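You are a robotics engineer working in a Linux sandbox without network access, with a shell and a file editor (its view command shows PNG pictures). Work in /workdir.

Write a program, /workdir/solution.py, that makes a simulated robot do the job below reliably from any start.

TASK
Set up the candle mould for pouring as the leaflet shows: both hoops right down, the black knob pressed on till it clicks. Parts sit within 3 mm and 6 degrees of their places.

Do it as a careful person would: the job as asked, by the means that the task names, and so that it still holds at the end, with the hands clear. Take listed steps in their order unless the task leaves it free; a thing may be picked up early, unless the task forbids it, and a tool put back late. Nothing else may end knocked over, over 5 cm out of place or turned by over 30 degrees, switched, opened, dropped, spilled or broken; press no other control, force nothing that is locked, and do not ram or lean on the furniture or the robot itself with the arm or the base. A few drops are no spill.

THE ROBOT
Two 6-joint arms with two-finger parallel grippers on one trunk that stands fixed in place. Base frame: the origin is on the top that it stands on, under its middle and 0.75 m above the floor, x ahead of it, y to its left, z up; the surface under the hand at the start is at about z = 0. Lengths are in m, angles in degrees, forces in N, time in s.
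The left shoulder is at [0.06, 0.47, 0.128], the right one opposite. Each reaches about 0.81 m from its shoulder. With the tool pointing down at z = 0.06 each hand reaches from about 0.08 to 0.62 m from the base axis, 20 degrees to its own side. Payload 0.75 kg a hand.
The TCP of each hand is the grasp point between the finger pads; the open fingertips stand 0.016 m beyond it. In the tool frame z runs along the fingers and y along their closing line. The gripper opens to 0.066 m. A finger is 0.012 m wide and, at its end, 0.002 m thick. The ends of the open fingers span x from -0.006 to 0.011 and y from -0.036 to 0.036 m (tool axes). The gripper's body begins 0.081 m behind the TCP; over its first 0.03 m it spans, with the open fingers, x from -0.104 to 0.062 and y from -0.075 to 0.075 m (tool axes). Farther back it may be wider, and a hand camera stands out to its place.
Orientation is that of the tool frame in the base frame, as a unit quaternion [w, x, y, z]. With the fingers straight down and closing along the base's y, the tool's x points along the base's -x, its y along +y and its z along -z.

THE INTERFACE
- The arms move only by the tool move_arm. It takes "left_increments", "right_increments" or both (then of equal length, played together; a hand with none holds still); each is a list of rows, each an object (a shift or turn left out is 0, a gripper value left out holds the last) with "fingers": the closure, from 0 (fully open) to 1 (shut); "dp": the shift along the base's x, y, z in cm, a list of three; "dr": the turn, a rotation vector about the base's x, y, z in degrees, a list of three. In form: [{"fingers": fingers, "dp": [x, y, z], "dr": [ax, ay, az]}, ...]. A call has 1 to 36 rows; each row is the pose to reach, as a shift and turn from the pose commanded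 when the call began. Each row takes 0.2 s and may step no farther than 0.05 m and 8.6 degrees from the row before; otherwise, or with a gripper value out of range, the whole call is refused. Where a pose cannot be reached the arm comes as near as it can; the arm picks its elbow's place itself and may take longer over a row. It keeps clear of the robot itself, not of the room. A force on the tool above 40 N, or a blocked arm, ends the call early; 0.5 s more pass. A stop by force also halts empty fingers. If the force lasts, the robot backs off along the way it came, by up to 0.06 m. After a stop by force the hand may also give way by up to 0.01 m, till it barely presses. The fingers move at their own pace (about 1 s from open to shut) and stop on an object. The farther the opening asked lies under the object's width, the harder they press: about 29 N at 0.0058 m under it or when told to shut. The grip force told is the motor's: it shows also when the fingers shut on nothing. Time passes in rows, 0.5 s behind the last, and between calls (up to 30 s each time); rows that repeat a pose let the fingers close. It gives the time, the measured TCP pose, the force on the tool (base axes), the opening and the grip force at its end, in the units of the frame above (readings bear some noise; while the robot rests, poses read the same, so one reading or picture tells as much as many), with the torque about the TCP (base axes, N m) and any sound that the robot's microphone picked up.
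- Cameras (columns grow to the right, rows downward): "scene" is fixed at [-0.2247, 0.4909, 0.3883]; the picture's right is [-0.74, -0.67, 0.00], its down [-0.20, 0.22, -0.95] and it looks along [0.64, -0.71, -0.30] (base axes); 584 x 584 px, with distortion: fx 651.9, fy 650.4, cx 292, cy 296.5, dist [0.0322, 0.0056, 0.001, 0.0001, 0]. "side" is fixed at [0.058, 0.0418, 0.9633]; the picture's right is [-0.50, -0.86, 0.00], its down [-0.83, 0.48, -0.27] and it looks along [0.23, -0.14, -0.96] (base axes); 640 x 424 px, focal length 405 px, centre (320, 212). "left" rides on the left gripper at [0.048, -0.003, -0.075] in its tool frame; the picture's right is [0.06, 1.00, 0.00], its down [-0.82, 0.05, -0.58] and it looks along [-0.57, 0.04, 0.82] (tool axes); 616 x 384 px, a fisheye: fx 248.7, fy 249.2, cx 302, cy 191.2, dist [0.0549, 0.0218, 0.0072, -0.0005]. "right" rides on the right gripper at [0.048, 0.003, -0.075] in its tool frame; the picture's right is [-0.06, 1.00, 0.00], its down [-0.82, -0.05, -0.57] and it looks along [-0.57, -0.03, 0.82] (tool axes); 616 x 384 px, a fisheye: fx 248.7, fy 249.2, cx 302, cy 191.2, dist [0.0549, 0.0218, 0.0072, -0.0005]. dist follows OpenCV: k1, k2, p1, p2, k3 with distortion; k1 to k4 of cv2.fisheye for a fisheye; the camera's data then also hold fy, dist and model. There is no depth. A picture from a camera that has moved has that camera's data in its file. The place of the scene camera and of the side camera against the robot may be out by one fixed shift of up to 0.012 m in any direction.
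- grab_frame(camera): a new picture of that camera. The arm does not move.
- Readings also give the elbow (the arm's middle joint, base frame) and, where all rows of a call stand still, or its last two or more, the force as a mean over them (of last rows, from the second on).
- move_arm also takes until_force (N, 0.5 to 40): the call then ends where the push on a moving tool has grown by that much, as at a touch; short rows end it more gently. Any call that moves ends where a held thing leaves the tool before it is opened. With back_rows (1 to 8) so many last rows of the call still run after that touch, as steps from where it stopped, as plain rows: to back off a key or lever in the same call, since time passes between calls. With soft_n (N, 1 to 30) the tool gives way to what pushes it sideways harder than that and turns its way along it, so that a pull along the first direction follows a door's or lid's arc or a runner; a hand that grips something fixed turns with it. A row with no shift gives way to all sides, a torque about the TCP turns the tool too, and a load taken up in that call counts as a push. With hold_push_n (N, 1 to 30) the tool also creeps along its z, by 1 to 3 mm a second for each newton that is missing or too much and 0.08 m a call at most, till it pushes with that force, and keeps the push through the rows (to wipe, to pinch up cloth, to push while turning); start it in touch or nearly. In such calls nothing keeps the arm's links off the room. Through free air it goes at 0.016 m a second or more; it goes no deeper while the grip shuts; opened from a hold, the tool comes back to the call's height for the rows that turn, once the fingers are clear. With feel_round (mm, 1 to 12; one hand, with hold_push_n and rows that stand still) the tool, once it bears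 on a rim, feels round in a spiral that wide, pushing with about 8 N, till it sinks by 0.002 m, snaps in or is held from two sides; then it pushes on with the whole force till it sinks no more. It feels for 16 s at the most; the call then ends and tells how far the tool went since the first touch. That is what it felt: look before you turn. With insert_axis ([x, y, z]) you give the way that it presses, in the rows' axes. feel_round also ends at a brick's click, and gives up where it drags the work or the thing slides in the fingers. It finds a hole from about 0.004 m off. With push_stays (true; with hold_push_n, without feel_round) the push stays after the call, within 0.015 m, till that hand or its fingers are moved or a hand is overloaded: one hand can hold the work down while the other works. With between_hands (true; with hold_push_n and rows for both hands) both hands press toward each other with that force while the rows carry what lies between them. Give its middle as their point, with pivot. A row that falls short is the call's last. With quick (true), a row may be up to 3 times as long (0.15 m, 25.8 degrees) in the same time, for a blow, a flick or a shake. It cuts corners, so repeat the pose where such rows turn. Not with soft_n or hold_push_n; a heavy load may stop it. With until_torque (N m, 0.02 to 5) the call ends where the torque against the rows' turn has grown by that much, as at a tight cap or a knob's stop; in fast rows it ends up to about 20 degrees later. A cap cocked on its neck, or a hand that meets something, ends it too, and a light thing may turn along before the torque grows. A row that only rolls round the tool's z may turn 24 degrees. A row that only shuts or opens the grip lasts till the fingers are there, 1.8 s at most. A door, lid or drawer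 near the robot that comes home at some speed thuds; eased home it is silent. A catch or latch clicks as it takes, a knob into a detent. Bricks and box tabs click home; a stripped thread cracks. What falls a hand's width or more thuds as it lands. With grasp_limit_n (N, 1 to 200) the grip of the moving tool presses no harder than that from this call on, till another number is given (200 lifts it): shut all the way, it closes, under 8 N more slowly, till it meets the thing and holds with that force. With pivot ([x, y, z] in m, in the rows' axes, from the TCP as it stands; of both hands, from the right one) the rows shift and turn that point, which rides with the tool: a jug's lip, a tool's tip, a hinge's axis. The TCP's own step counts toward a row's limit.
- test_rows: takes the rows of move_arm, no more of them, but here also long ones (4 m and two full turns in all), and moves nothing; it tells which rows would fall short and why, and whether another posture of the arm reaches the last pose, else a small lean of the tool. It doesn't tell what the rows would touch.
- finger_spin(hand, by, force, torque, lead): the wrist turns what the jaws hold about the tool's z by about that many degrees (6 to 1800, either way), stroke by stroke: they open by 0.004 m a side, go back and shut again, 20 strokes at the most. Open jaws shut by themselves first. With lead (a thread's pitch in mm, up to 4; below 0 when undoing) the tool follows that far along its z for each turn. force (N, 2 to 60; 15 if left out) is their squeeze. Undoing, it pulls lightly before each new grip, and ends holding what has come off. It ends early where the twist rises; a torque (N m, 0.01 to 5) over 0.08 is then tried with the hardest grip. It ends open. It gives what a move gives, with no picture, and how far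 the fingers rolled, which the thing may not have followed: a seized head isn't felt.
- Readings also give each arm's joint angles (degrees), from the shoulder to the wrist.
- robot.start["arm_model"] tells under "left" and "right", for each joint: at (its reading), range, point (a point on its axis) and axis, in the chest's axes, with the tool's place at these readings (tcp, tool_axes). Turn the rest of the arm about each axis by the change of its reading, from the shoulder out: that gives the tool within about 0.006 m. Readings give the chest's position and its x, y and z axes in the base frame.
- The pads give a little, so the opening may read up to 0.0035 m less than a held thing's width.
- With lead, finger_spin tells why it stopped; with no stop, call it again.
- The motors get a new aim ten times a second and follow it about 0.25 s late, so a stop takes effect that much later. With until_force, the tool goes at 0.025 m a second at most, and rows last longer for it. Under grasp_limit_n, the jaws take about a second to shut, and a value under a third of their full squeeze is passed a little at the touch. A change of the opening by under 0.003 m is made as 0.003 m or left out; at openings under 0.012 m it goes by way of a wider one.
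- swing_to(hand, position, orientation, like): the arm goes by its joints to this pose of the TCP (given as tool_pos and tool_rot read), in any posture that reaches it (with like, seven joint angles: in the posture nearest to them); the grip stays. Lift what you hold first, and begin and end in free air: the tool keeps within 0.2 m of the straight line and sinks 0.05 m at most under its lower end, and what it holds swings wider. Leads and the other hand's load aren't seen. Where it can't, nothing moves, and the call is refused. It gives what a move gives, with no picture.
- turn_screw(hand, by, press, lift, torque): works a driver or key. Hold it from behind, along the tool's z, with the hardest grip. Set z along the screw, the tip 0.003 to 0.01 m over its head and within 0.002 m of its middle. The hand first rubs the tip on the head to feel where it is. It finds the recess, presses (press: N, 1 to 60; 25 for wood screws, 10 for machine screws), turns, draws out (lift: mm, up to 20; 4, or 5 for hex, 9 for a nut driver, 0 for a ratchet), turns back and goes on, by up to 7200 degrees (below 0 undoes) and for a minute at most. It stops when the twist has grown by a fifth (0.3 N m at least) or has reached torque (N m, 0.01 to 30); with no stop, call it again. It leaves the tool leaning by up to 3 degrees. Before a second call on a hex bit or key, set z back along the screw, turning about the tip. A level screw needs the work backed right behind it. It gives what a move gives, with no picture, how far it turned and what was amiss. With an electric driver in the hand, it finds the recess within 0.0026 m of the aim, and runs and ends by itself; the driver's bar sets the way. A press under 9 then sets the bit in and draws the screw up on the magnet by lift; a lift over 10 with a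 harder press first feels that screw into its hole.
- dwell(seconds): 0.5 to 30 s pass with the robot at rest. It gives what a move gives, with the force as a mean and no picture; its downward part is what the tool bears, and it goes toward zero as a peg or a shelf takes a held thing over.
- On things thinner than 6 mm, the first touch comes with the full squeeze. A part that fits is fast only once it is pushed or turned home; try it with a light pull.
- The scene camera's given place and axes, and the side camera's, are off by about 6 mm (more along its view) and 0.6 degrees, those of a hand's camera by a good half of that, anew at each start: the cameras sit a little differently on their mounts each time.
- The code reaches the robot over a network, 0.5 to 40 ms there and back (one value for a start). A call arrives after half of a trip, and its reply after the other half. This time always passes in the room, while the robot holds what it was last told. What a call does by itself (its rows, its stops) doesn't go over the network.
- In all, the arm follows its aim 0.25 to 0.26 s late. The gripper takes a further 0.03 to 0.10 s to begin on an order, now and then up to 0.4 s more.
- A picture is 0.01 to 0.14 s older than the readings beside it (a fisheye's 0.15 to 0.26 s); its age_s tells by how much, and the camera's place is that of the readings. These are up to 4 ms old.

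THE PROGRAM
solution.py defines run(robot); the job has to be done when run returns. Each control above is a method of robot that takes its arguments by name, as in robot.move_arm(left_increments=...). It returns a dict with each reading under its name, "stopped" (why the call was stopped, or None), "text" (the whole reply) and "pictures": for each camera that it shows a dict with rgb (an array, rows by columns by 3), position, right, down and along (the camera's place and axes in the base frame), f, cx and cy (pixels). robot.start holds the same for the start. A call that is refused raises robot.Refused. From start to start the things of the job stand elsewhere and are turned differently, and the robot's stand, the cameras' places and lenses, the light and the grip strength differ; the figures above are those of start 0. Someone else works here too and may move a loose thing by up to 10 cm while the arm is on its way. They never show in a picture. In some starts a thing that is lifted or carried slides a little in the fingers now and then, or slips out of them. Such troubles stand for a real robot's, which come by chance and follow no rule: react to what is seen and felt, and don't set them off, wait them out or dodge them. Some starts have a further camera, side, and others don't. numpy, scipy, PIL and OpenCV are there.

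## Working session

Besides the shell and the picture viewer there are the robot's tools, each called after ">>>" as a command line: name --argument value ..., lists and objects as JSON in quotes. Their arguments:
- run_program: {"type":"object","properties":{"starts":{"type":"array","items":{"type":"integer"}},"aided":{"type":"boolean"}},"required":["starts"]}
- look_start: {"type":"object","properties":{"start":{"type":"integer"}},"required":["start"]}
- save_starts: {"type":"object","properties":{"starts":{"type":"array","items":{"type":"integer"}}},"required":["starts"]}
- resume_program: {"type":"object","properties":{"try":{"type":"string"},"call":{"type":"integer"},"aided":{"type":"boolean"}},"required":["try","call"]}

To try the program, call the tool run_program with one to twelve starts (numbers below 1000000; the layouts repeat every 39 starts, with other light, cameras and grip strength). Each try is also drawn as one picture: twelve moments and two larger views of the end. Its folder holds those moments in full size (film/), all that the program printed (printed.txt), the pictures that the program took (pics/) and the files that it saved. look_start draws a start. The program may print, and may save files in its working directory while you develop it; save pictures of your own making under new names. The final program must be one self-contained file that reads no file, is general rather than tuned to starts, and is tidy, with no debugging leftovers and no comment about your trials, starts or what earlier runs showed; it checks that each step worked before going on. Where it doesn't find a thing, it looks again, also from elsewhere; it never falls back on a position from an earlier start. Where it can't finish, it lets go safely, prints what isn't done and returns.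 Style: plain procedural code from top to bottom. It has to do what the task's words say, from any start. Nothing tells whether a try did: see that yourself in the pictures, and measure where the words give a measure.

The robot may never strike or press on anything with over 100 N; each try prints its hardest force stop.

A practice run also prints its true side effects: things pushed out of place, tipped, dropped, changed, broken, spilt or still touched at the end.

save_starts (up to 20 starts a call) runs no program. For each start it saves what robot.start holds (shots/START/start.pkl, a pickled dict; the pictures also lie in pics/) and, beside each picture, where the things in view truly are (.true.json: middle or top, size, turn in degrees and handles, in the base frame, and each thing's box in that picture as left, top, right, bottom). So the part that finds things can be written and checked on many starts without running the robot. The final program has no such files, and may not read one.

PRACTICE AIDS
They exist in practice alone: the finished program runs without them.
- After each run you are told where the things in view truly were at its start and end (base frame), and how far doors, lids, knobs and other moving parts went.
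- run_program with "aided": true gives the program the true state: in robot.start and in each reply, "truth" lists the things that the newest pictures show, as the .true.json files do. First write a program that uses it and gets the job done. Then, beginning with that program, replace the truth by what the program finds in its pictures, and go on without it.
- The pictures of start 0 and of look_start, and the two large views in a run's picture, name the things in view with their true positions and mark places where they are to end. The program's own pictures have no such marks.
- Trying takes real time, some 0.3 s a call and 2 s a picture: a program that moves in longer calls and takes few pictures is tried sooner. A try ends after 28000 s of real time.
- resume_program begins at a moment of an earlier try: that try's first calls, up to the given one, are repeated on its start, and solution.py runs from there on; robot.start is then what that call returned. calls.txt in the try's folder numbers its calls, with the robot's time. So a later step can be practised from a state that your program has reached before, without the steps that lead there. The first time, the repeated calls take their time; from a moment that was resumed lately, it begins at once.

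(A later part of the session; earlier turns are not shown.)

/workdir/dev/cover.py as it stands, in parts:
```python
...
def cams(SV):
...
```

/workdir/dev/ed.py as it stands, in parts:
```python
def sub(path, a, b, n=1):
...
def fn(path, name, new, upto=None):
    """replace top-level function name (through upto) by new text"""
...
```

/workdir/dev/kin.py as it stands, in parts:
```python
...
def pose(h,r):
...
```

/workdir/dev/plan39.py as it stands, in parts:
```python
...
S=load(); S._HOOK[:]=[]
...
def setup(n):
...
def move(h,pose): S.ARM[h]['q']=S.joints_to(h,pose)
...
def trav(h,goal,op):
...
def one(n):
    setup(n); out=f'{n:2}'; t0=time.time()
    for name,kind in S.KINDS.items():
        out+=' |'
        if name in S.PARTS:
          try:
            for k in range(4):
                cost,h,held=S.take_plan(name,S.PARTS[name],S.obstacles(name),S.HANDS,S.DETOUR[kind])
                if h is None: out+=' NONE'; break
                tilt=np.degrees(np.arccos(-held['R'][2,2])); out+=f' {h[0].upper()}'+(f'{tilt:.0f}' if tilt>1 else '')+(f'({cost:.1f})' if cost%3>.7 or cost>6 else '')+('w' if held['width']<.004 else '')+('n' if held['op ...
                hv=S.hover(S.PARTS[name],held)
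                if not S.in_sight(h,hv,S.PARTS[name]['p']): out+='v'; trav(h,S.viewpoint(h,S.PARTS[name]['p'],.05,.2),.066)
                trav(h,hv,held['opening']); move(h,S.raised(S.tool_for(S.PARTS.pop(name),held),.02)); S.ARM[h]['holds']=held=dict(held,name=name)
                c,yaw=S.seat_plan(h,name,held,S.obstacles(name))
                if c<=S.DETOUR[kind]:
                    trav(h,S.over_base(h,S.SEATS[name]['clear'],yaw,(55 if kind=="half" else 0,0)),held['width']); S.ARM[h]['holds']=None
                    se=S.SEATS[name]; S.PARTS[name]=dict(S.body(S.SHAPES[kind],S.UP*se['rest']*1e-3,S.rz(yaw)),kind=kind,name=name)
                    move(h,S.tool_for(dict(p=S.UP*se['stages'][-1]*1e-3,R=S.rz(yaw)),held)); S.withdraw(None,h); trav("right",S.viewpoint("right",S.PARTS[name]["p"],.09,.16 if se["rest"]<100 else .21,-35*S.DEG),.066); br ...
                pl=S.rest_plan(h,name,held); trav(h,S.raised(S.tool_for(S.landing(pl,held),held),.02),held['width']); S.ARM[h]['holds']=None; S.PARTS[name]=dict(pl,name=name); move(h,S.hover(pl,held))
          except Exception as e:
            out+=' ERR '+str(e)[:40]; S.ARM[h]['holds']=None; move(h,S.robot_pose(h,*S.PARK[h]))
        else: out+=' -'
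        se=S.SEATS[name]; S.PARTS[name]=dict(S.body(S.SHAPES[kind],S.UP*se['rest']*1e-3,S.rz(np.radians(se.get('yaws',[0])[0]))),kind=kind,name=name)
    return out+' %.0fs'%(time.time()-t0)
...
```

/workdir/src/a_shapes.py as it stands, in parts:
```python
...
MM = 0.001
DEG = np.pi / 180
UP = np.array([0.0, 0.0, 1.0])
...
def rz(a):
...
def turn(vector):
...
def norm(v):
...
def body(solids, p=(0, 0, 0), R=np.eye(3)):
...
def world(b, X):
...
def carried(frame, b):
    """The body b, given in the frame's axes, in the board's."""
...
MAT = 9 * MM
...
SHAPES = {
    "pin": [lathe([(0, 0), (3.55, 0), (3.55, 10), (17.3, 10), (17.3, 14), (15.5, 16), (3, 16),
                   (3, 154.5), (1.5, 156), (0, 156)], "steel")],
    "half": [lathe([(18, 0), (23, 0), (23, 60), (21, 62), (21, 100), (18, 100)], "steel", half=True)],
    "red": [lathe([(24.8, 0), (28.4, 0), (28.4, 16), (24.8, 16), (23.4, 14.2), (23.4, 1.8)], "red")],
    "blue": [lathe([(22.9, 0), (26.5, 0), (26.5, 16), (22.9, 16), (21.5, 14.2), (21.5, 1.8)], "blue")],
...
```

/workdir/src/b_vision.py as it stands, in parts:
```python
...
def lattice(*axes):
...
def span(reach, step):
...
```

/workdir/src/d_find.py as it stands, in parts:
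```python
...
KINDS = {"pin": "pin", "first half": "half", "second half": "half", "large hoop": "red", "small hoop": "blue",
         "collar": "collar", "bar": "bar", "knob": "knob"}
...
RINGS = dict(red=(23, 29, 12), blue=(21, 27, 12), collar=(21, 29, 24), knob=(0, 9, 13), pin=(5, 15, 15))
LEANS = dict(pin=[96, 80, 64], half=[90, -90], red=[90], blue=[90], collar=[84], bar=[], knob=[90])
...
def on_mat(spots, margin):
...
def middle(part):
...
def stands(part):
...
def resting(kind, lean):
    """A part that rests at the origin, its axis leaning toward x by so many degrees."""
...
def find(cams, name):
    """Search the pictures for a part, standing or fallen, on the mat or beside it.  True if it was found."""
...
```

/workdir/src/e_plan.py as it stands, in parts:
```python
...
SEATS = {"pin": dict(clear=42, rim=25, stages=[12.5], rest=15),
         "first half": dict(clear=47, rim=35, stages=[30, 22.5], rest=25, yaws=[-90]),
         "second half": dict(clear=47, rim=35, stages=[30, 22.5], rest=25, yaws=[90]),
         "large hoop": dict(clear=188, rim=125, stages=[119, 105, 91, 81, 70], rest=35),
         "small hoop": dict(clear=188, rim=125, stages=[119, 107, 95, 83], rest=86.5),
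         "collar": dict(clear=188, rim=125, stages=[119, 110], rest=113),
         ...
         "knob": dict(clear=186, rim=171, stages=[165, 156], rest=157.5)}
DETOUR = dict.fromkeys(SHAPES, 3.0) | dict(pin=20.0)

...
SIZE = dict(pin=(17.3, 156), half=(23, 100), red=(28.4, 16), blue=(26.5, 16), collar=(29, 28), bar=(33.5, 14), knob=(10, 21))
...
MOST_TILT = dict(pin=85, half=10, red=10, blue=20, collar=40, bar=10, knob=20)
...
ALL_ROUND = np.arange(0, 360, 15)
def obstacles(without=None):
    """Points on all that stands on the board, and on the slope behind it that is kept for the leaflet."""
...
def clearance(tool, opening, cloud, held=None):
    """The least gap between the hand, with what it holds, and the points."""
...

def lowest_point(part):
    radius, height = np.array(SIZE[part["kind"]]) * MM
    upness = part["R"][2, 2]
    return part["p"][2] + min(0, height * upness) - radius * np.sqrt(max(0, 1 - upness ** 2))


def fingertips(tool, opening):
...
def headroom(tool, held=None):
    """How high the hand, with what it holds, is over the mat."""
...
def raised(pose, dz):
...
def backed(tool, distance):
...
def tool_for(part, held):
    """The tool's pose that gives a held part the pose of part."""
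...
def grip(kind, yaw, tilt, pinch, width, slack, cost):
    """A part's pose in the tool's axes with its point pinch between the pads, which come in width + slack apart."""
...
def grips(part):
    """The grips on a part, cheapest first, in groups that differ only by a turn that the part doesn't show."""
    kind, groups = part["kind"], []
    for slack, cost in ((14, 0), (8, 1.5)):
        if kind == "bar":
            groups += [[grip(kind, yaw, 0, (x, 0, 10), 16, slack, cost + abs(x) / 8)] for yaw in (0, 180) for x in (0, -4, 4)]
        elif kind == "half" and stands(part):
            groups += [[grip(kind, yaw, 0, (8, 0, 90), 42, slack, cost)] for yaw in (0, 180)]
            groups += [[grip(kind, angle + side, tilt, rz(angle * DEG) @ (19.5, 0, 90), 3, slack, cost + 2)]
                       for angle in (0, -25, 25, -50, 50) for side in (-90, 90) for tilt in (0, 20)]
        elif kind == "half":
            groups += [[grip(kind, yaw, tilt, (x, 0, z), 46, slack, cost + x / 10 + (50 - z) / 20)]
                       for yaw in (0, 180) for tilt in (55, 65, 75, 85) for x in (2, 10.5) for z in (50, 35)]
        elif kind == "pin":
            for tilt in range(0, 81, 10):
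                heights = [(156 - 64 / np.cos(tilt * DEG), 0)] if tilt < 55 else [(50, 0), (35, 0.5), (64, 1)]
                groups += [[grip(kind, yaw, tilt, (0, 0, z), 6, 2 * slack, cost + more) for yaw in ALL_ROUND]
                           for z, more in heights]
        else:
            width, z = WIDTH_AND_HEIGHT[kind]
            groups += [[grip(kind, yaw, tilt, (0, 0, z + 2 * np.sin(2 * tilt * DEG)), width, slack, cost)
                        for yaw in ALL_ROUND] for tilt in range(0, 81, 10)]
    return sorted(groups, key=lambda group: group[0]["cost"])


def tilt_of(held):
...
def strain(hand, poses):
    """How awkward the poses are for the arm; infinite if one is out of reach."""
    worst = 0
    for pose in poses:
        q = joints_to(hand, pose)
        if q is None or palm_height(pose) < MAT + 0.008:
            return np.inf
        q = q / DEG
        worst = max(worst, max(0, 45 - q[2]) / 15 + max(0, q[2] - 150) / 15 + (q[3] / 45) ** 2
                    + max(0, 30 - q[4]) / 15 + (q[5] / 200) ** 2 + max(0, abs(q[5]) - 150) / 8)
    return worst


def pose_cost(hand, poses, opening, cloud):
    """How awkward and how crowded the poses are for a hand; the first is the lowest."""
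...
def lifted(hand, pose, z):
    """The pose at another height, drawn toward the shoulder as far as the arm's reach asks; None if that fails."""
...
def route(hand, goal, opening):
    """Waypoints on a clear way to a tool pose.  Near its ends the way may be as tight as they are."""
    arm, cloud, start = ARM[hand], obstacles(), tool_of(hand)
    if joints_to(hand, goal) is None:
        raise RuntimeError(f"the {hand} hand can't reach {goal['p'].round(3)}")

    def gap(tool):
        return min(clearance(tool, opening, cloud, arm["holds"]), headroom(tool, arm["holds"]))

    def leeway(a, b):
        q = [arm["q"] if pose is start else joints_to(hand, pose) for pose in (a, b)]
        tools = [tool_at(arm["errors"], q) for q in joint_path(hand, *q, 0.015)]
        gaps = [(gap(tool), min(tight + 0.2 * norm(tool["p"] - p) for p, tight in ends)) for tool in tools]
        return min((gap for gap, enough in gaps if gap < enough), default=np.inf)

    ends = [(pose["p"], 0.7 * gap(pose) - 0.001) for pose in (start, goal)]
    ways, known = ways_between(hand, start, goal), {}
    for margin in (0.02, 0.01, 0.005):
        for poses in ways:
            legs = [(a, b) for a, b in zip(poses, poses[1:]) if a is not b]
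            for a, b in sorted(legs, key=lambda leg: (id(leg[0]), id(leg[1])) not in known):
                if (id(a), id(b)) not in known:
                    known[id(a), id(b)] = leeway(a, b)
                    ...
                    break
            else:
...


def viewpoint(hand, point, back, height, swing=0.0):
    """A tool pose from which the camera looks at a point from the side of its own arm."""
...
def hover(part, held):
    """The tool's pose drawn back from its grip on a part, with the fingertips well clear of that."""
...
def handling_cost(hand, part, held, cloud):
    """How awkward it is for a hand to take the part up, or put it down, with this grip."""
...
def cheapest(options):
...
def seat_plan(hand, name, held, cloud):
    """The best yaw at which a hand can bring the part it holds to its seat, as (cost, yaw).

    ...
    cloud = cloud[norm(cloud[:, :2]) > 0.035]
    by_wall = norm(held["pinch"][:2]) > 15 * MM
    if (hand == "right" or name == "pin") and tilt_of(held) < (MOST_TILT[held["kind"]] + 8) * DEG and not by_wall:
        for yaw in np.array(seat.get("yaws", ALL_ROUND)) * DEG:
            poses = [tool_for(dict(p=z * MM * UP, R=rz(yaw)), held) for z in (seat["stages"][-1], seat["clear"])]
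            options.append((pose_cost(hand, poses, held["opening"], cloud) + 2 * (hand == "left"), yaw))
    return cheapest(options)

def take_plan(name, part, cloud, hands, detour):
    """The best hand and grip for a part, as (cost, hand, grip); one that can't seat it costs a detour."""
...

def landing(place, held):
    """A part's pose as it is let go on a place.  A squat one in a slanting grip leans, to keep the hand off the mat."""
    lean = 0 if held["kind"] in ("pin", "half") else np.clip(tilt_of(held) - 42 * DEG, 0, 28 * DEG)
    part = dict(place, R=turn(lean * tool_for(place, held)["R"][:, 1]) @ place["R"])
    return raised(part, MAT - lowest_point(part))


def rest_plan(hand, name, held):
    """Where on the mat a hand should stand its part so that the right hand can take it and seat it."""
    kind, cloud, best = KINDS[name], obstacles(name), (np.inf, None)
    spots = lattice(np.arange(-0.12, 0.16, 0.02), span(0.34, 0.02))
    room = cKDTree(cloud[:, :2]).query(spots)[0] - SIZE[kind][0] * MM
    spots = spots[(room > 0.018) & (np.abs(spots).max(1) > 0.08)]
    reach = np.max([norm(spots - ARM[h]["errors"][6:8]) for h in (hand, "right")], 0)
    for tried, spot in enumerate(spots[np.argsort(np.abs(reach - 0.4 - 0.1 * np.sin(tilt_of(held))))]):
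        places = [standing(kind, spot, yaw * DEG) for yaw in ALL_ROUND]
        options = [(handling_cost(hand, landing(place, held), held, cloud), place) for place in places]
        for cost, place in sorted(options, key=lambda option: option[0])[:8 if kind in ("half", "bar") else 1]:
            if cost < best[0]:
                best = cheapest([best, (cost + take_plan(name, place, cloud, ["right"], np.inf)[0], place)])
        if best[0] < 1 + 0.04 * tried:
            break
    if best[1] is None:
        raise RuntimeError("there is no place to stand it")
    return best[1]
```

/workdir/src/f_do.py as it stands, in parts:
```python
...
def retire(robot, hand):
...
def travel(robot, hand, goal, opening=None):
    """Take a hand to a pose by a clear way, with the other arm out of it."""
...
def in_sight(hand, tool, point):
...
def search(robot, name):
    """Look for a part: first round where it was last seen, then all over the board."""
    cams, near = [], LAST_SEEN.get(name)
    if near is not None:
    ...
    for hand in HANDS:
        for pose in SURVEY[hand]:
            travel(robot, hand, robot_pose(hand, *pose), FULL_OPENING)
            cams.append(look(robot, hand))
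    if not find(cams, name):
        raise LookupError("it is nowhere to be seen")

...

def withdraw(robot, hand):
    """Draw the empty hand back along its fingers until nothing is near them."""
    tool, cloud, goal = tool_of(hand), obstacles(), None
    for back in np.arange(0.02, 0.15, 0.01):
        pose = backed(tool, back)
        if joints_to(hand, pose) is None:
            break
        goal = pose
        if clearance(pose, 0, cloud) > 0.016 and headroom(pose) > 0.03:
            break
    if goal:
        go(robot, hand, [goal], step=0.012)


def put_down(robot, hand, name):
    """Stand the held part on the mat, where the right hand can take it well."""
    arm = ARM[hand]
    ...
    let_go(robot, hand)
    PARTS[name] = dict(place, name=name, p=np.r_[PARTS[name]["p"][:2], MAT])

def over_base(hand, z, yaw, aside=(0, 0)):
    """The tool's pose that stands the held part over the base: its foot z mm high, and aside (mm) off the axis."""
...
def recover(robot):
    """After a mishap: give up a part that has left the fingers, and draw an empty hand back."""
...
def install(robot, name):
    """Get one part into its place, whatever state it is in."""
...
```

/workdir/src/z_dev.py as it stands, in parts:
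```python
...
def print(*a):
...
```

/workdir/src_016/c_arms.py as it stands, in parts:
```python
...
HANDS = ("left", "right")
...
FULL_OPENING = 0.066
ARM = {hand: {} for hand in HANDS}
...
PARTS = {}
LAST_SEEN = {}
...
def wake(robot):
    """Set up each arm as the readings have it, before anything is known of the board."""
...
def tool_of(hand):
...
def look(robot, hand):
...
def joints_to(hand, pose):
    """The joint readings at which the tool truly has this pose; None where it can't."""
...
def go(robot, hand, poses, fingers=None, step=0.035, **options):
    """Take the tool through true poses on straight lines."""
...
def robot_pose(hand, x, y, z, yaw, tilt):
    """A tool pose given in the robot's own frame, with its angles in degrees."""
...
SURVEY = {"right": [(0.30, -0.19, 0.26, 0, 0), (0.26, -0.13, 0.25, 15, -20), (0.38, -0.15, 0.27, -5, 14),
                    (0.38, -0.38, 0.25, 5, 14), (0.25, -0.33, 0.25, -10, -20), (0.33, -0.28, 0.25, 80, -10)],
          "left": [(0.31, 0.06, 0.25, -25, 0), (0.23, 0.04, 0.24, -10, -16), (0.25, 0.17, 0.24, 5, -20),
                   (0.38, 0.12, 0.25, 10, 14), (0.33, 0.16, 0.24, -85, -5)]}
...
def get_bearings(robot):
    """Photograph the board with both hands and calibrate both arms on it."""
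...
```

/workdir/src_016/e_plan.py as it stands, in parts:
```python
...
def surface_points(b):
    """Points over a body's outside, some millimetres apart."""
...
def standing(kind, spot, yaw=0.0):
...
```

View /workdir/runs/018_start38/film.png

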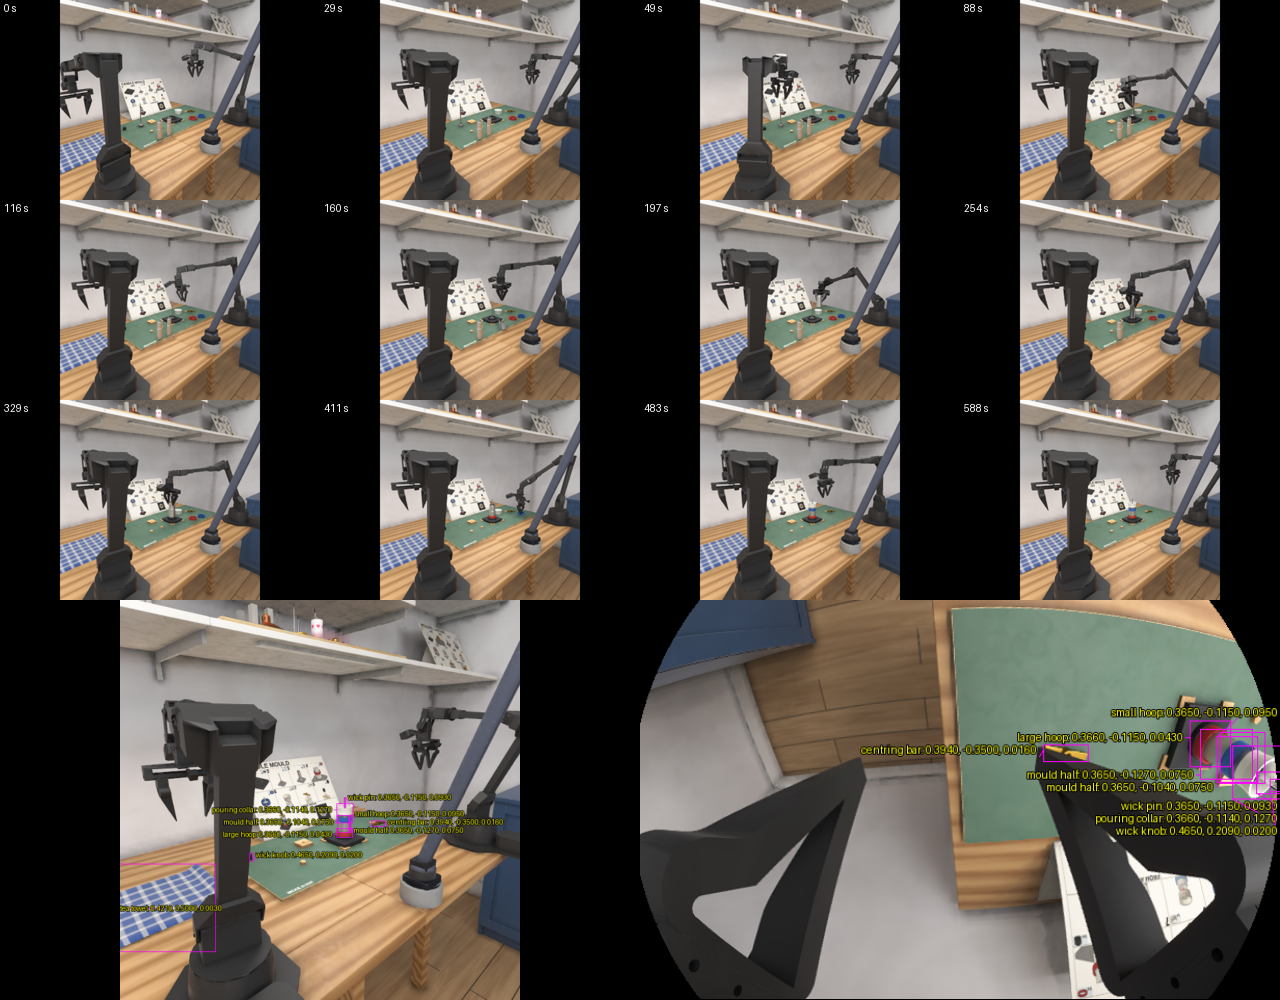

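```bash
cd /workdir/dev; cp -r ../src ../src_018; python3 - <<'E'
from ed import *
sub('e_plan.py','''            groups += [[grip(kind, yaw, 0, (x, 0, 10), 16, slack, cost + abs(x) / 8)] for yaw in (0, 180) for x in (0, -4, 4)]
''','''            groups += [[grip(kind, yaw, 0, (x, 0, z), width, slack, cost + abs(x) / 8)] for yaw in (0, 180)
                       for x, z, width in ((0, 10, 16), (-4, 10, 16), (4, 10, 16), (-22, 9, 12), (22, 9, 12))]
            groups += [[grip(kind, yaw, 0, (0, 0, 16), 16, slack, cost + 2)] for yaw in ALL_ROUND]
''')
sub('e_plan.py','[(50, 0), (35, 0.5), (64, 1)]','[(50, 0), (35, 0.5), (64, 1), (80, 4)]')
sub('e_plan.py','dict(pin=20.0)','dict(pin=12.0)')
sub('e_plan.py','''    by_wall = norm(held["pinch"][:2]) > 15 * MM
    if (hand == "right" or name == "pin") and tilt_of(held) < (MOST_TILT[held["kind"]] + 8) * DEG and not by_wall:''','''    fit_grip = norm(held["pinch"][:2]) < 15 * MM and tilt_of(held) < (MOST_TILT[held["kind"]] + 8) * DEG
    if fit_grip and (hand == "right" or name == "pin"):''')
fn('e_plan.py','landing','''
def landing(place, held):
    """A part's pose as it is let go on a place.  A squat one in a slanting grip leans, to keep the hand off the mat."""
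    lean = 0 if held["kind"] in ("pin", "half") else np.clip(tilt_of(held) - 42 * DEG, 0, 28 * DEG)
    part = dict(place, R=turn(lean * tool_for(place, held)["R"][:, 1]) @ place["R"])
    return raised(part, MAT - surface_points(part)[:, 2].min())


def rest_plan(hand, name, held):
    """Where on the mat a hand should put its part so that the right hand can take it and seat it.

    It is stood upright, except for a pin that is held from the side: that is laid down.
    """
    kind, cloud, best = KINDS[name], obstacles(name), (np.inf, None)
    model, slant = resting(kind, 0), np.sin(tilt_of(held))
    if kind == "pin" and slant > 0.8:
        model, slant = resting(kind, LEANS[kind][0]), 0
        model["R"] = model["R"] @ rz(-np.arctan2(held["R"][2, 1], held["R"][2, 0]))
    points, tree = surface_points(model), cKDTree(cloud[:, :2])
    spots = lattice(np.arange(-0.12, 0.16, 0.02), span(0.34, 0.02))
    spots = spots[(tree.query(spots)[0] > SIZE[kind][0] * MM + 0.018) & (np.abs(spots).max(1) > 0.08)]
    reach = np.max([norm(spots - ARM[h]["errors"][6:8]) for h in (hand, "right")], 0)
    for tried, spot in enumerate(spots[np.argsort(np.abs(reach - 0.4 - 0.1 * slant))]):
        options = []
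        for yaw in ALL_ROUND * DEG:
            frame = dict(p=np.r_[spot, MAT], R=rz(yaw))
            place, under = carried(frame, model), world(frame, points)[:, :2]
            if on_mat(under, 0).all() and tree.query(under)[0].min() > 0.015:
                options.append((handling_cost(hand, landing(place, held), held, cloud), place))
        for cost, place in sorted(options, key=lambda option: option[0])[:1 if kind in RINGS and stands(model) else 8]:
            if cost < best[0]:
                best = cheapest([best, (cost + take_plan(name, place, cloud, ["right"], np.inf)[0], place)])
        if best[0] < (1 if stands(model) else 5) + 0.04 * tried:
            break
    if best[1] is None:
        raise RuntimeError("there is no place to put it")
    return best[1]
''',upto='rest_plan')
sub('f_do.py','''    PARTS[name] = dict(place, name=name, p=np.r_[PARTS[name]["p"][:2], MAT])''','''    PARTS[name] = dict(place, name=name, p=np.r_[PARTS[name]["p"][:2], place["p"][2]])''')
sub('f_do.py','"""Stand the held part on the mat, where','"""Put the held part on the mat, where')
E
cd ..; ./build.sh; cd dev; OMP_NUM_THREADS=1 python3 plan39.py
```

```text
 0 | R10 | L R | R | R | R | R | R(2.2) | L R 6s
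 1 | R20(0.7) | R | L R | R | R | R | R | R20(0.7) 4s
 2 | R | R | R | R | R | R | R | L R 5s
 3 | R | R(1.7) | R | R | R | R10 | R | R20 6s
 4 | R | L R | R | R | R | R | R | L R 11s
 5 | R20(0.7) | L R | L R | R | R | R | R | L R 5s
 6 | R30(1.5) | R | L R | R | R | R | R | L R 4s
 7 | R40(2.3) | R | R | R | R | R | R | L R 7s
 8 | R40(2.4) | L R | R | R | R | R20(0.8) | R | L R 7s
 9 | R20(0.7) | L R | R | R | R | R | R(1.9) | L R 5s
10 | R30(1.1) | R | L R | R | R | R | R | L R 4s
11 | R20(0.7) | L R | R | R | R | R | R | L R 5s
12 | R20(0.7) | R | L R | R | R | R | R | L R 4s
13 | R30(1.5) | R(0.7) | R | R | R | R | R | L R 4s
14 | R80(16.9)v ERR the right hand finds no clear way | R | L R | R | R | R | R | L R 5s
15 | R10 | L R | R | R | R | R | R | L R 6s
16 | R | L R | R | R | R | R | R(1.6) | L R 7s
17 | R20(0.7) | L R | R | R | R | R | R | L10 R 7s
18 | R20(0.7) | L R | R | R | R | R20(1.1) | R | L R 8s
19 | R20(0.7) | R | L R | R | R | R20(1.0) | R | L R 6s
20 | R | R | L R | R | R | R | R | L R 4s
21 | R30(1.1) | L R | R | R | R | R | R | L R 6s
22 | R80(9.7)v | R(1.0) | R | R | R | R | R | L R 8s
23 | R | L R | R | R | R | R30(1.9) | R | L R 4s
24 | R30(1.6) | L R | R | R | R | R30(1.8) | R | L R 6s
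25 | R10 | R | R | R | R | R | R(0.9) | L R 5s
26 | R30(1.1) | R | R | R | R | R | R | L R 6s
27 | R10 | L R | R | R | R | R10 | R | L R 6s
28 | R20(0.7) | R(1.4) | L R | R | R | R | R | L R 5s
29 | R20(0.7) | L R | R | R | R | R30(1.1) | R | L R 5s
30 | R20(0.7) | L R | L R | R | R | R | R | L R 5s
31 | R10 | R | R | R | R | R | R | L R 4s
32 | R70(7.3)v | L R | R | R | R | R | R | L R 7s
33 | R10 | R(1.1) | R | R | R | R | R | L R 6s
34 | R10 | L R | R | R | R | R40(1.9) | R | L R 6s
35 | R20(0.8) | R | L R | R | R | R | R | L R 5s
37 | R10 | L R | L R | R | R | R10 | R(2.3) | L R 5s
38 | R40(2.3) | R(1.5) | L R | R | R | R | R | L R 5s
```

```bash
cd /workdir/dev; python3 - <<'E'
from ed import *
fn('e_plan.py','lowest_point','''
def lowest_point(part):
    r, z = part["solids"][0]["profile"].T
    upness = part["R"][2, 2]
    return part["p"][2] + (z * upness - r * np.sqrt(max(0, 1 - upness ** 2))).min()
''')
sub('e_plan.py','(pose["p"], 0.7 * gap(pose) - 0.001)','(pose["p"], gap(pose) - 0.3 * abs(gap(pose)) - 0.001)')
open('/workdir/src/x_run.py','w').write('''

def find_parts(robot, cams):
    """Find all the parts before a hand goes down among them.  One that doesn't show is sought again in its turn."""
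    for name in reversed(KINDS):
        find(cams, name)
    for name in KINDS:
        if name not in PARTS:
            try:
                search(robot, name)
            except (RuntimeError, LookupError) as trouble:
                print(f"{name}: {trouble}")


def stand_clear(robot):
    """Put down what is still held and take both hands away."""
    for hand in sorted(HANDS, key=lambda hand: not ARM[hand]["holds"]):
        for _ in range(3):
            try:
                if ARM[hand]["holds"]:
                    put_down(robot, hand, ARM[hand]["holds"]["name"])
                retire(robot, hand)
                break
            except RuntimeError as trouble:
                print(f"clearing up: {trouble}")
                recover(robot)


def run(robot):
    wake(robot)
    todo = list(KINDS)
    try:
        find_parts(robot, get_bearings(robot))
        while todo and install(robot, todo[0]):
            todo.pop(0)
    except (RuntimeError, LookupError) as trouble:
        print(f"{todo[0]}: {trouble}")
    stand_clear(robot)
    print("Not done: " + ", ".join(todo) if todo else "The mould is set up.")
''')
sub('f_do.py','''        for pose in SURVEY[hand]:
            travel(robot, hand, robot_pose(hand, *pose), FULL_OPENING)
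            cams.append(look(robot, hand))
''','''        for pose in SURVEY[hand]:
            if clearance(robot_pose(hand, *pose), FULL_OPENING, obstacles()) > 0.015:
                travel(robot, hand, robot_pose(hand, *pose), FULL_OPENING)
                cams.append(look(robot, hand))
''')
sub('f_do.py','''    cams, near = [], LAST_SEEN.get(name)''','''    cams, near = [], LAST_SEEN.pop(name, None)''')
E
cd ..; ./build.sh; cd dev; OMP_NUM_THREADS=1 python3 plan39.py 14 22 32
cat > t19.py <<'E'
"""graspability after a random displacement"""
from plan39 import *
def one(n):
    rng=np.random.default_rng(n); setup(n); out=[]; cnt=0
    for name,kind in S.KINDS.items():
        if name in S.PARTS and kind!='pin':
            base=S.PARTS[name]; cloud=S.obstacles(name); tree=S.cKDTree(cloud)
            for k in range(3):
                for t in range(200):
                    part=dict(S.standing(kind,base['p'][:2]+rng.uniform(-.04,.04,2),rng.uniform(0,6.3)),name=name)
                    g=tree.query(S.surface_points(part))[0].min()
                    ring=S.norm(cloud[:,:2]-S.middle(part)[:2]).min()>(0.012 if kind in('half','bar','knob') else 0.03)
                    if .003<g<.012 and ring: break
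                else: continue
                cnt+=1; cost,h,held=S.take_plan(name,part,cloud,S.HANDS,S.DETOUR[kind])
                if cost>8: out.append(f"{name} {(part['p'][:2]*1e3).round()} gap {g*1e3:.0f} cost {cost:.0f}")
        se=S.SEATS[name]; S.PARTS[name]=dict(S.body(S.SHAPES[kind],S.UP*se['rest']*1e-3,S.rz(np.radians(se.get('yaws',[0])[0]))),kind=kind,name=name)
    return n,cnt,out
if __name__=='__main__':
    with Pool(2) as p:
        for o in p.imap(one,[n for n in range(39) if n!=36]): print(*o)
E
OMP_NUM_THREADS=1 timeout 550 python3 t19.py
```

```text
14 | R80(16.9)v ERR the right hand finds no clear way | R | L R | R | R | R | R | L R 5s
22 | R80(9.7)v | R(1.0) | R | R | R | R | R | L R 8s
32 | R70(7.3)v | L R | R | R | R | R | R | L R 7s
0 18 []
1 18 []
2 16 []
3 9 []
4 15 []
5 18 []
6 18 []
7 15 []
8 15 []
9 14 []
10 13 []
11 14 []
12 12 []
13 14 []
14 15 []
15 21 []
16 15 []
17 17 []
18 12 []
19 21 []
20 15 []
21 12 []
22 18 []
23 18 []
24 18 []
25 20 []
26 15 []
27 17 []
28 12 []
29 9 []
30 15 []
31 12 []
32 12 []
33 15 []
34 18 []
35 15 []
37 15 []
38 14 []
```

```bash
cd /workdir/dev; cat > t20.py <<'E'
from plan39 import *
setup(14); name='pin'
cost,h,held=S.take_plan(name,S.PARTS[name],S.obstacles(name),S.HANDS,12); hv=S.hover(S.PARTS[name],held); print(h,hv['p'],held['opening'],held['pinch'])
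trav(h,S.viewpoint(h,S.PARTS[name]['p'],.05,.2),.066); print('view',S.tool_of(h)['p'])
try: trav(h,hv,held['opening']); print('hover ok')
except Exception as e: print(e); move(h,hv)
move(h,S.raised(S.tool_for(S.PARTS.pop(name),held),.02)); S.ARM[h]['holds']=held=dict(held,name=name)
t=time.time(); pl=S.rest_plan(h,name,held); print('place',pl['p'],pl['R'][:,2],time.time()-t); g=S.raised(S.tool_for(S.landing(pl,held),held),.02)
cloud=S.obstacles()
for t in (S.tool_of(h),g): print(t['p'],np.degrees(S.joints_to(h,t)),S.clearance(t,.006,cloud,held),S.clearance(t,.006,cloud),S.headroom(t,held))
c=S.take_plan(name,pl,cloud,['right'],np.inf); print(c[0],np.degrees(S.tilt_of(c[2])),c[2]['pinch'])
trav(h,g,.006)
E
OMP_NUM_THREADS=1 python3 t20.py 2>&1 | tail -12
```

```text
right [-0.08  0.14  0.07] 0.022 [0.   0.   0.08]
view [-0.01  0.11  0.2 ]
hover ok
place [-0.05 -0.1   0.03] [ 0.96 -0.26 -0.1 ] 0.7428529262542725
[-0.07  0.15  0.05] [  68.2    33.77   78.11  -12.29   49.07 -103.57] 0.01672196135615644 0.01672196135615644 0.01471006172231161
[ 0.03 -0.12  0.05] [29.47 24.29 93.07 11.56 74.5  40.21] 0.02981536309096836 0.035 0.019898337464533688
4.781990055039231 70.0 [0.   0.   0.05]
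```

```bash
cd /workdir/dev; cat >> t20.py <<'E'
S.ARM[h]['holds']=None; S.PARTS[name]=dict(pl,name=name); move(h,S.hover(pl,held))
cost,h,held=S.take_plan(name,S.PARTS[name],S.obstacles(name),S.HANDS,12); hv=S.hover(S.PARTS[name],held); print(cost,h,hv['p'],held['opening'],held['pinch'],S.in_sight(h,hv,pl['p']))
trav(h,S.viewpoint(h,S.PARTS[name]['p'],.05,.2),.066); print('view',S.tool_of(h)['p'])
trav(h,hv,held['opening']); print('hover ok')
E
OMP_NUM_THREADS=1 python3 t20.py 2>&1 | tail -12; sed -i "s/out+=' ERR '+str(e)\[:40\]/import traceback; out+=' ERR '+str(e)[:40]+str([(f.name,f.lineno) for f in traceback.extract_tb(e.__traceback__)])/" plan39.py;  OMP_NUM_THREADS=1 python3 plan39.py 14
```

```text
right [-0.08  0.14  0.07] 0.022 [0.   0.   0.08]
view [-0.01  0.11  0.2 ]
hover ok
place [-0.05 -0.1   0.03] [ 0.96 -0.26 -0.1 ] 0.7766427993774414
[-0.07  0.15  0.05] [  68.2    33.77   78.11  -12.29   49.07 -103.57] 0.01672196135615644 0.01672196135615644 0.01471006172231161
[ 0.03 -0.12  0.05] [29.47 24.29 93.07 11.56 74.5  40.21] 0.02981536309096836 0.035 0.019898337464533688
4.781990055039231 70.0 [0.   0.   0.05]
4.781990055039231 right [ 0.03 -0.12  0.09] 0.034 [0.   0.   0.05] True
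view [-0.09 -0.14  0.2 ]
hover ok
14 | R80(16.9)v ERR the right hand finds no clear way[('one', 43), ('trav', 25), ('route', 1241)] | R | L R | R | R | R | R | L R 5s
```

```bash
cd /workdir/dev; sed -n 43p plan39.py | cut -c1-200; cat >> t20.py <<'E'
move(h,S.raised(S.tool_for(S.PARTS.pop(name),held),.02)); S.ARM[h]['holds']=held=dict(held,name=name)
c,yaw=S.seat_plan(h,name,held,S.obstacles(name)); g=S.over_base(h,42,yaw); print(c,np.degrees(yaw))
cloud=S.obstacles()
for t in (S.tool_of(h),g): print(t['p'],np.degrees(S.joints_to(h,t)),S.clearance(t,.006,cloud,held),S.clearance(t,.006,cloud),S.headroom(t,held))
for z in (.1,.15,.2,.25,.3):
    for t in (S.tool_of(h),g):
        l=S.lifted(h,t,z); print(z,l and (l['p'],np.degrees(S.joints_to(h,l))))
trav(h,g,.006)
E
OMP_NUM_THREADS=1 python3 t20.py 2>&1 | tail -24
```

```text
                    move(h,S.tool_for(dict(p=S.UP*se['stages'][-1]*1e-3,R=S.rz(yaw)),held)); S.withdraw(None,h); trav("right",S.viewpoint("right",S.PARTS[name]["p"],.09,.16 if se["rest"]<100 else .21,
right [-0.08  0.14  0.07] 0.022 [0.   0.   0.08]
view [-0.01  0.11  0.2 ]
hover ok
place [-0.05 -0.1   0.03] [ 0.96 -0.26 -0.1 ] 0.7747840881347656
[-0.07  0.15  0.05] [  68.2    33.77   78.11  -12.29   49.07 -103.57] 0.01672196135615644 0.01672196135615644 0.01471006172231161
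[ 0.03 -0.12  0.05] [29.47 24.29 93.07 11.56 74.5  40.21] 0.02981536309096836 0.035 0.019898337464533688
4.781990055039231 70.0 [0.   0.   0.05]
4.781990055039231 right [ 0.03 -0.12  0.09] 0.034 [0.   0.   0.05] True
view [-0.09 -0.14  0.2 ]
hover ok
2.08482961589206 165.0
[ 0.   -0.11  0.05] [29.12 25.69 93.   18.   81.06 38.19] 0.029858865749410917 0.035 0.020000000000000205
[ 0.01 -0.    0.1 ] [  28.56   48.     64.93   57.74  108.56 -124.02] 0.010406248123122951 0.035 0.03299999994710088
0.1 (array([ 0.  , -0.11,  0.1 ]), array([29.12, 21.64, 88.93, 17.77, 88.79, 40.69]))
0.1 (array([ 0.01, -0.  ,  0.1 ]), array([  28.56,   47.94,   64.9 ,   57.77,  108.6 , -123.94]))
0.15 (array([ 0.  , -0.11,  0.15]), array([29.12, 18.91, 83.21, 17.9 , 96.83, 43.28]))
0.15 (array([ 0.01, -0.  ,  0.15]), array([  28.56,   43.98,   62.33,   59.84,  111.99, -117.98]))
0.2 (array([ 0.  , -0.11,  0.2 ]), array([ 29.12,  17.57,  75.59,  18.45, 105.35,  46.12]))
0.2 (array([ 0.01, -0.  ,  0.2 ]), array([  28.56,   41.27,   57.54,   62.74,  115.6 , -110.79]))
0.25 (array([ 0.  , -0.11,  0.25]), array([ 29.12,  17.89,  65.54,  19.6 , 114.54,  49.49]))
0.25 (array([ 0.01, -0.  ,  0.25]), array([  28.56,   40.19,   49.89,   66.85,  119.32, -101.9 ]))
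0.3 (array([-0.03, -0.14,  0.3 ]), array([ 28.36,  12.02,  64.39,  20.65, 121.4 ,  51.43]))
0.3 (array([-0.01, -0.02,  0.3 ]), array([ 27.48,  33.03,  52.9 ,  68.93, 121.88, -97.9 ]))
```

```bash
cd /workdir/dev; cat >> t20.py <<'E'
S.ARM[h]['holds']=None; se=S.SEATS[name]; S.PARTS[name]=dict(S.body(S.SHAPES['pin'],S.UP*se['rest']*1e-3,S.rz(yaw)),kind='pin',name=name)
move(h,S.tool_for(dict(p=S.UP*se['stages'][-1]*1e-3,R=S.rz(yaw)),held)); S.withdraw(None,h); cloud=S.obstacles()
g=S.viewpoint("right",S.PARTS[name]["p"],.09,.16,-35*S.DEG)
print('----')
for t in (S.tool_of(h),g): print(t['p']*1e3,np.degrees(S.joints_to(h,t)),S.clearance(t,.066,cloud),S.headroom(t))
for z in (.1,.15,.2,.25,.3):
    for t in (S.tool_of(h),g):
        l=S.lifted(h,t,z); print(z,l and (l['p']*1e3,np.degrees(S.joints_to(h,l)),S.clearance(l,.066,cloud)))
E
OMP_NUM_THREADS=1 python3 t20.py 2>&1 | tail -12
```

```text
[ 79.23 -45.75 100.59] [  21.51   61.41   38.26   59.38  121.28 -115.48] 0.0 0.052142227470401994
[-87.2  -22.28 160.  ] [56.79  8.45 92.36  0.   79.19 42.46] 0.035 0.1354
0.1 (array([ 79.23, -45.75, 100.  ]), array([  21.51,   61.45,   38.29,   59.34,  121.24, -115.55]), np.float64(0.0))
0.1 (array([-87.2 , -22.28, 100.  ]), array([56.79, 11.6 , 99.95,  0.  , 68.45, 42.46]), np.float64(0.0))
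0.15 (array([ 56.18, -64.3 , 150.  ]), array([  20.6 ,   49.11,   52.64,   57.86,  120.95, -118.09]), np.float64(0.025615374700180306))
0.15 (array([-87.2 , -22.28, 150.  ]), array([56.79,  8.84, 93.79,  0.  , 77.37, 42.46]), np.float64(0.025156794389115604))
0.2 (array([ 21.6 , -92.13, 200.  ]), array([  19.07,   36.15,   66.73,   56.46,  121.6 , -120.15]), np.float64(0.035))
0.2 (array([-87.2 , -22.28, 200.  ]), array([56.79,  7.5 , 85.93,  0.  , 86.57, 42.46]), np.float64(0.035))
0.25 None
0.25 (array([-87.2 , -22.28, 250.  ]), array([56.79,  7.74, 76.04,  0.  , 96.21, 42.46]), np.float64(0.035))
0.3 None
0.3 (array([-87.2 , -22.28, 300.  ]), array([ 56.79,   9.93,  63.32,   0.  , 106.75,  42.46]), np.float64(0.035))
```

```bash
cd /workdir/dev; python3 - <<'E'
from ed import *
sub('e_plan.py','''            poses = [tool_for(dict(p=z * MM * UP, R=rz(yaw)), held) for z in (seat["stages"][-1], seat["clear"])]
            options.append((pose_cost(hand, poses, held["opening"], cloud) + 2 * (hand == "left"), yaw))
''','''            low, high = (tool_for(dict(p=z * MM * UP, R=rz(yaw)), held) for z in (seat["stages"][-1], seat["clear"]))
            cost = pose_cost(hand, [low, high, backed(low, 0.05)], held["opening"], cloud)
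            options.append((cost + 2 * (hand == "left"), yaw))
''')
sub('e_plan.py','''                    + max(0, 30 - q[4]) / 15 + (q[5] / 200) ** 2''','''                    + max(0, 30 - q[4], q[4] - 110) / 15 + (q[5] / 200) ** 2''')
fn('f_do.py','withdraw','''
def withdraw(robot, hand):
    """Draw the empty hand back along its fingers until nothing is near them."""
    tool, opening, cloud, goal = tool_of(hand), ARM[hand]["opening"], obstacles(), None
    tight = min(0.008, 0.5 * clearance(tool, opening, cloud))
    for back in np.arange(0.02, 0.15, 0.01):
        pose = backed(tool, back)
        if joints_to(hand, pose) is None or (back > 0.05 and clearance(pose, opening, cloud) < tight):
            break
        goal = pose
        if clearance(pose, 0, cloud) > 0.016 and headroom(pose) > 0.03:
            break
    if goal:
        go(robot, hand, [goal], step=0.012)
''')
E
cd ..; ./build.sh; cd dev; OMP_NUM_THREADS=1 python3 plan39.py | cut -c1-120 | grep -E "ERR|NONE|^(14|22|32| 7|38| 8)"
```

```text
 7 | R40(2.4) | R | R | R | R | R | R | L R 7s
 8 | R40(2.5) | L R | R | R | R | R20(0.8) | R | L R 6s
14 | R80(17.3)v | R | L R | R | R | R | R | L R 5s
22 | R80(9.7)v | R(1.0) | R | R | R | R | R | L R 8s
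32 | R70(8.1)v | L R | R | R | R | R | R | L R 6s
38 | R40(2.4) | R(1.5) | L R | R | R | R | R | L R 5s
```

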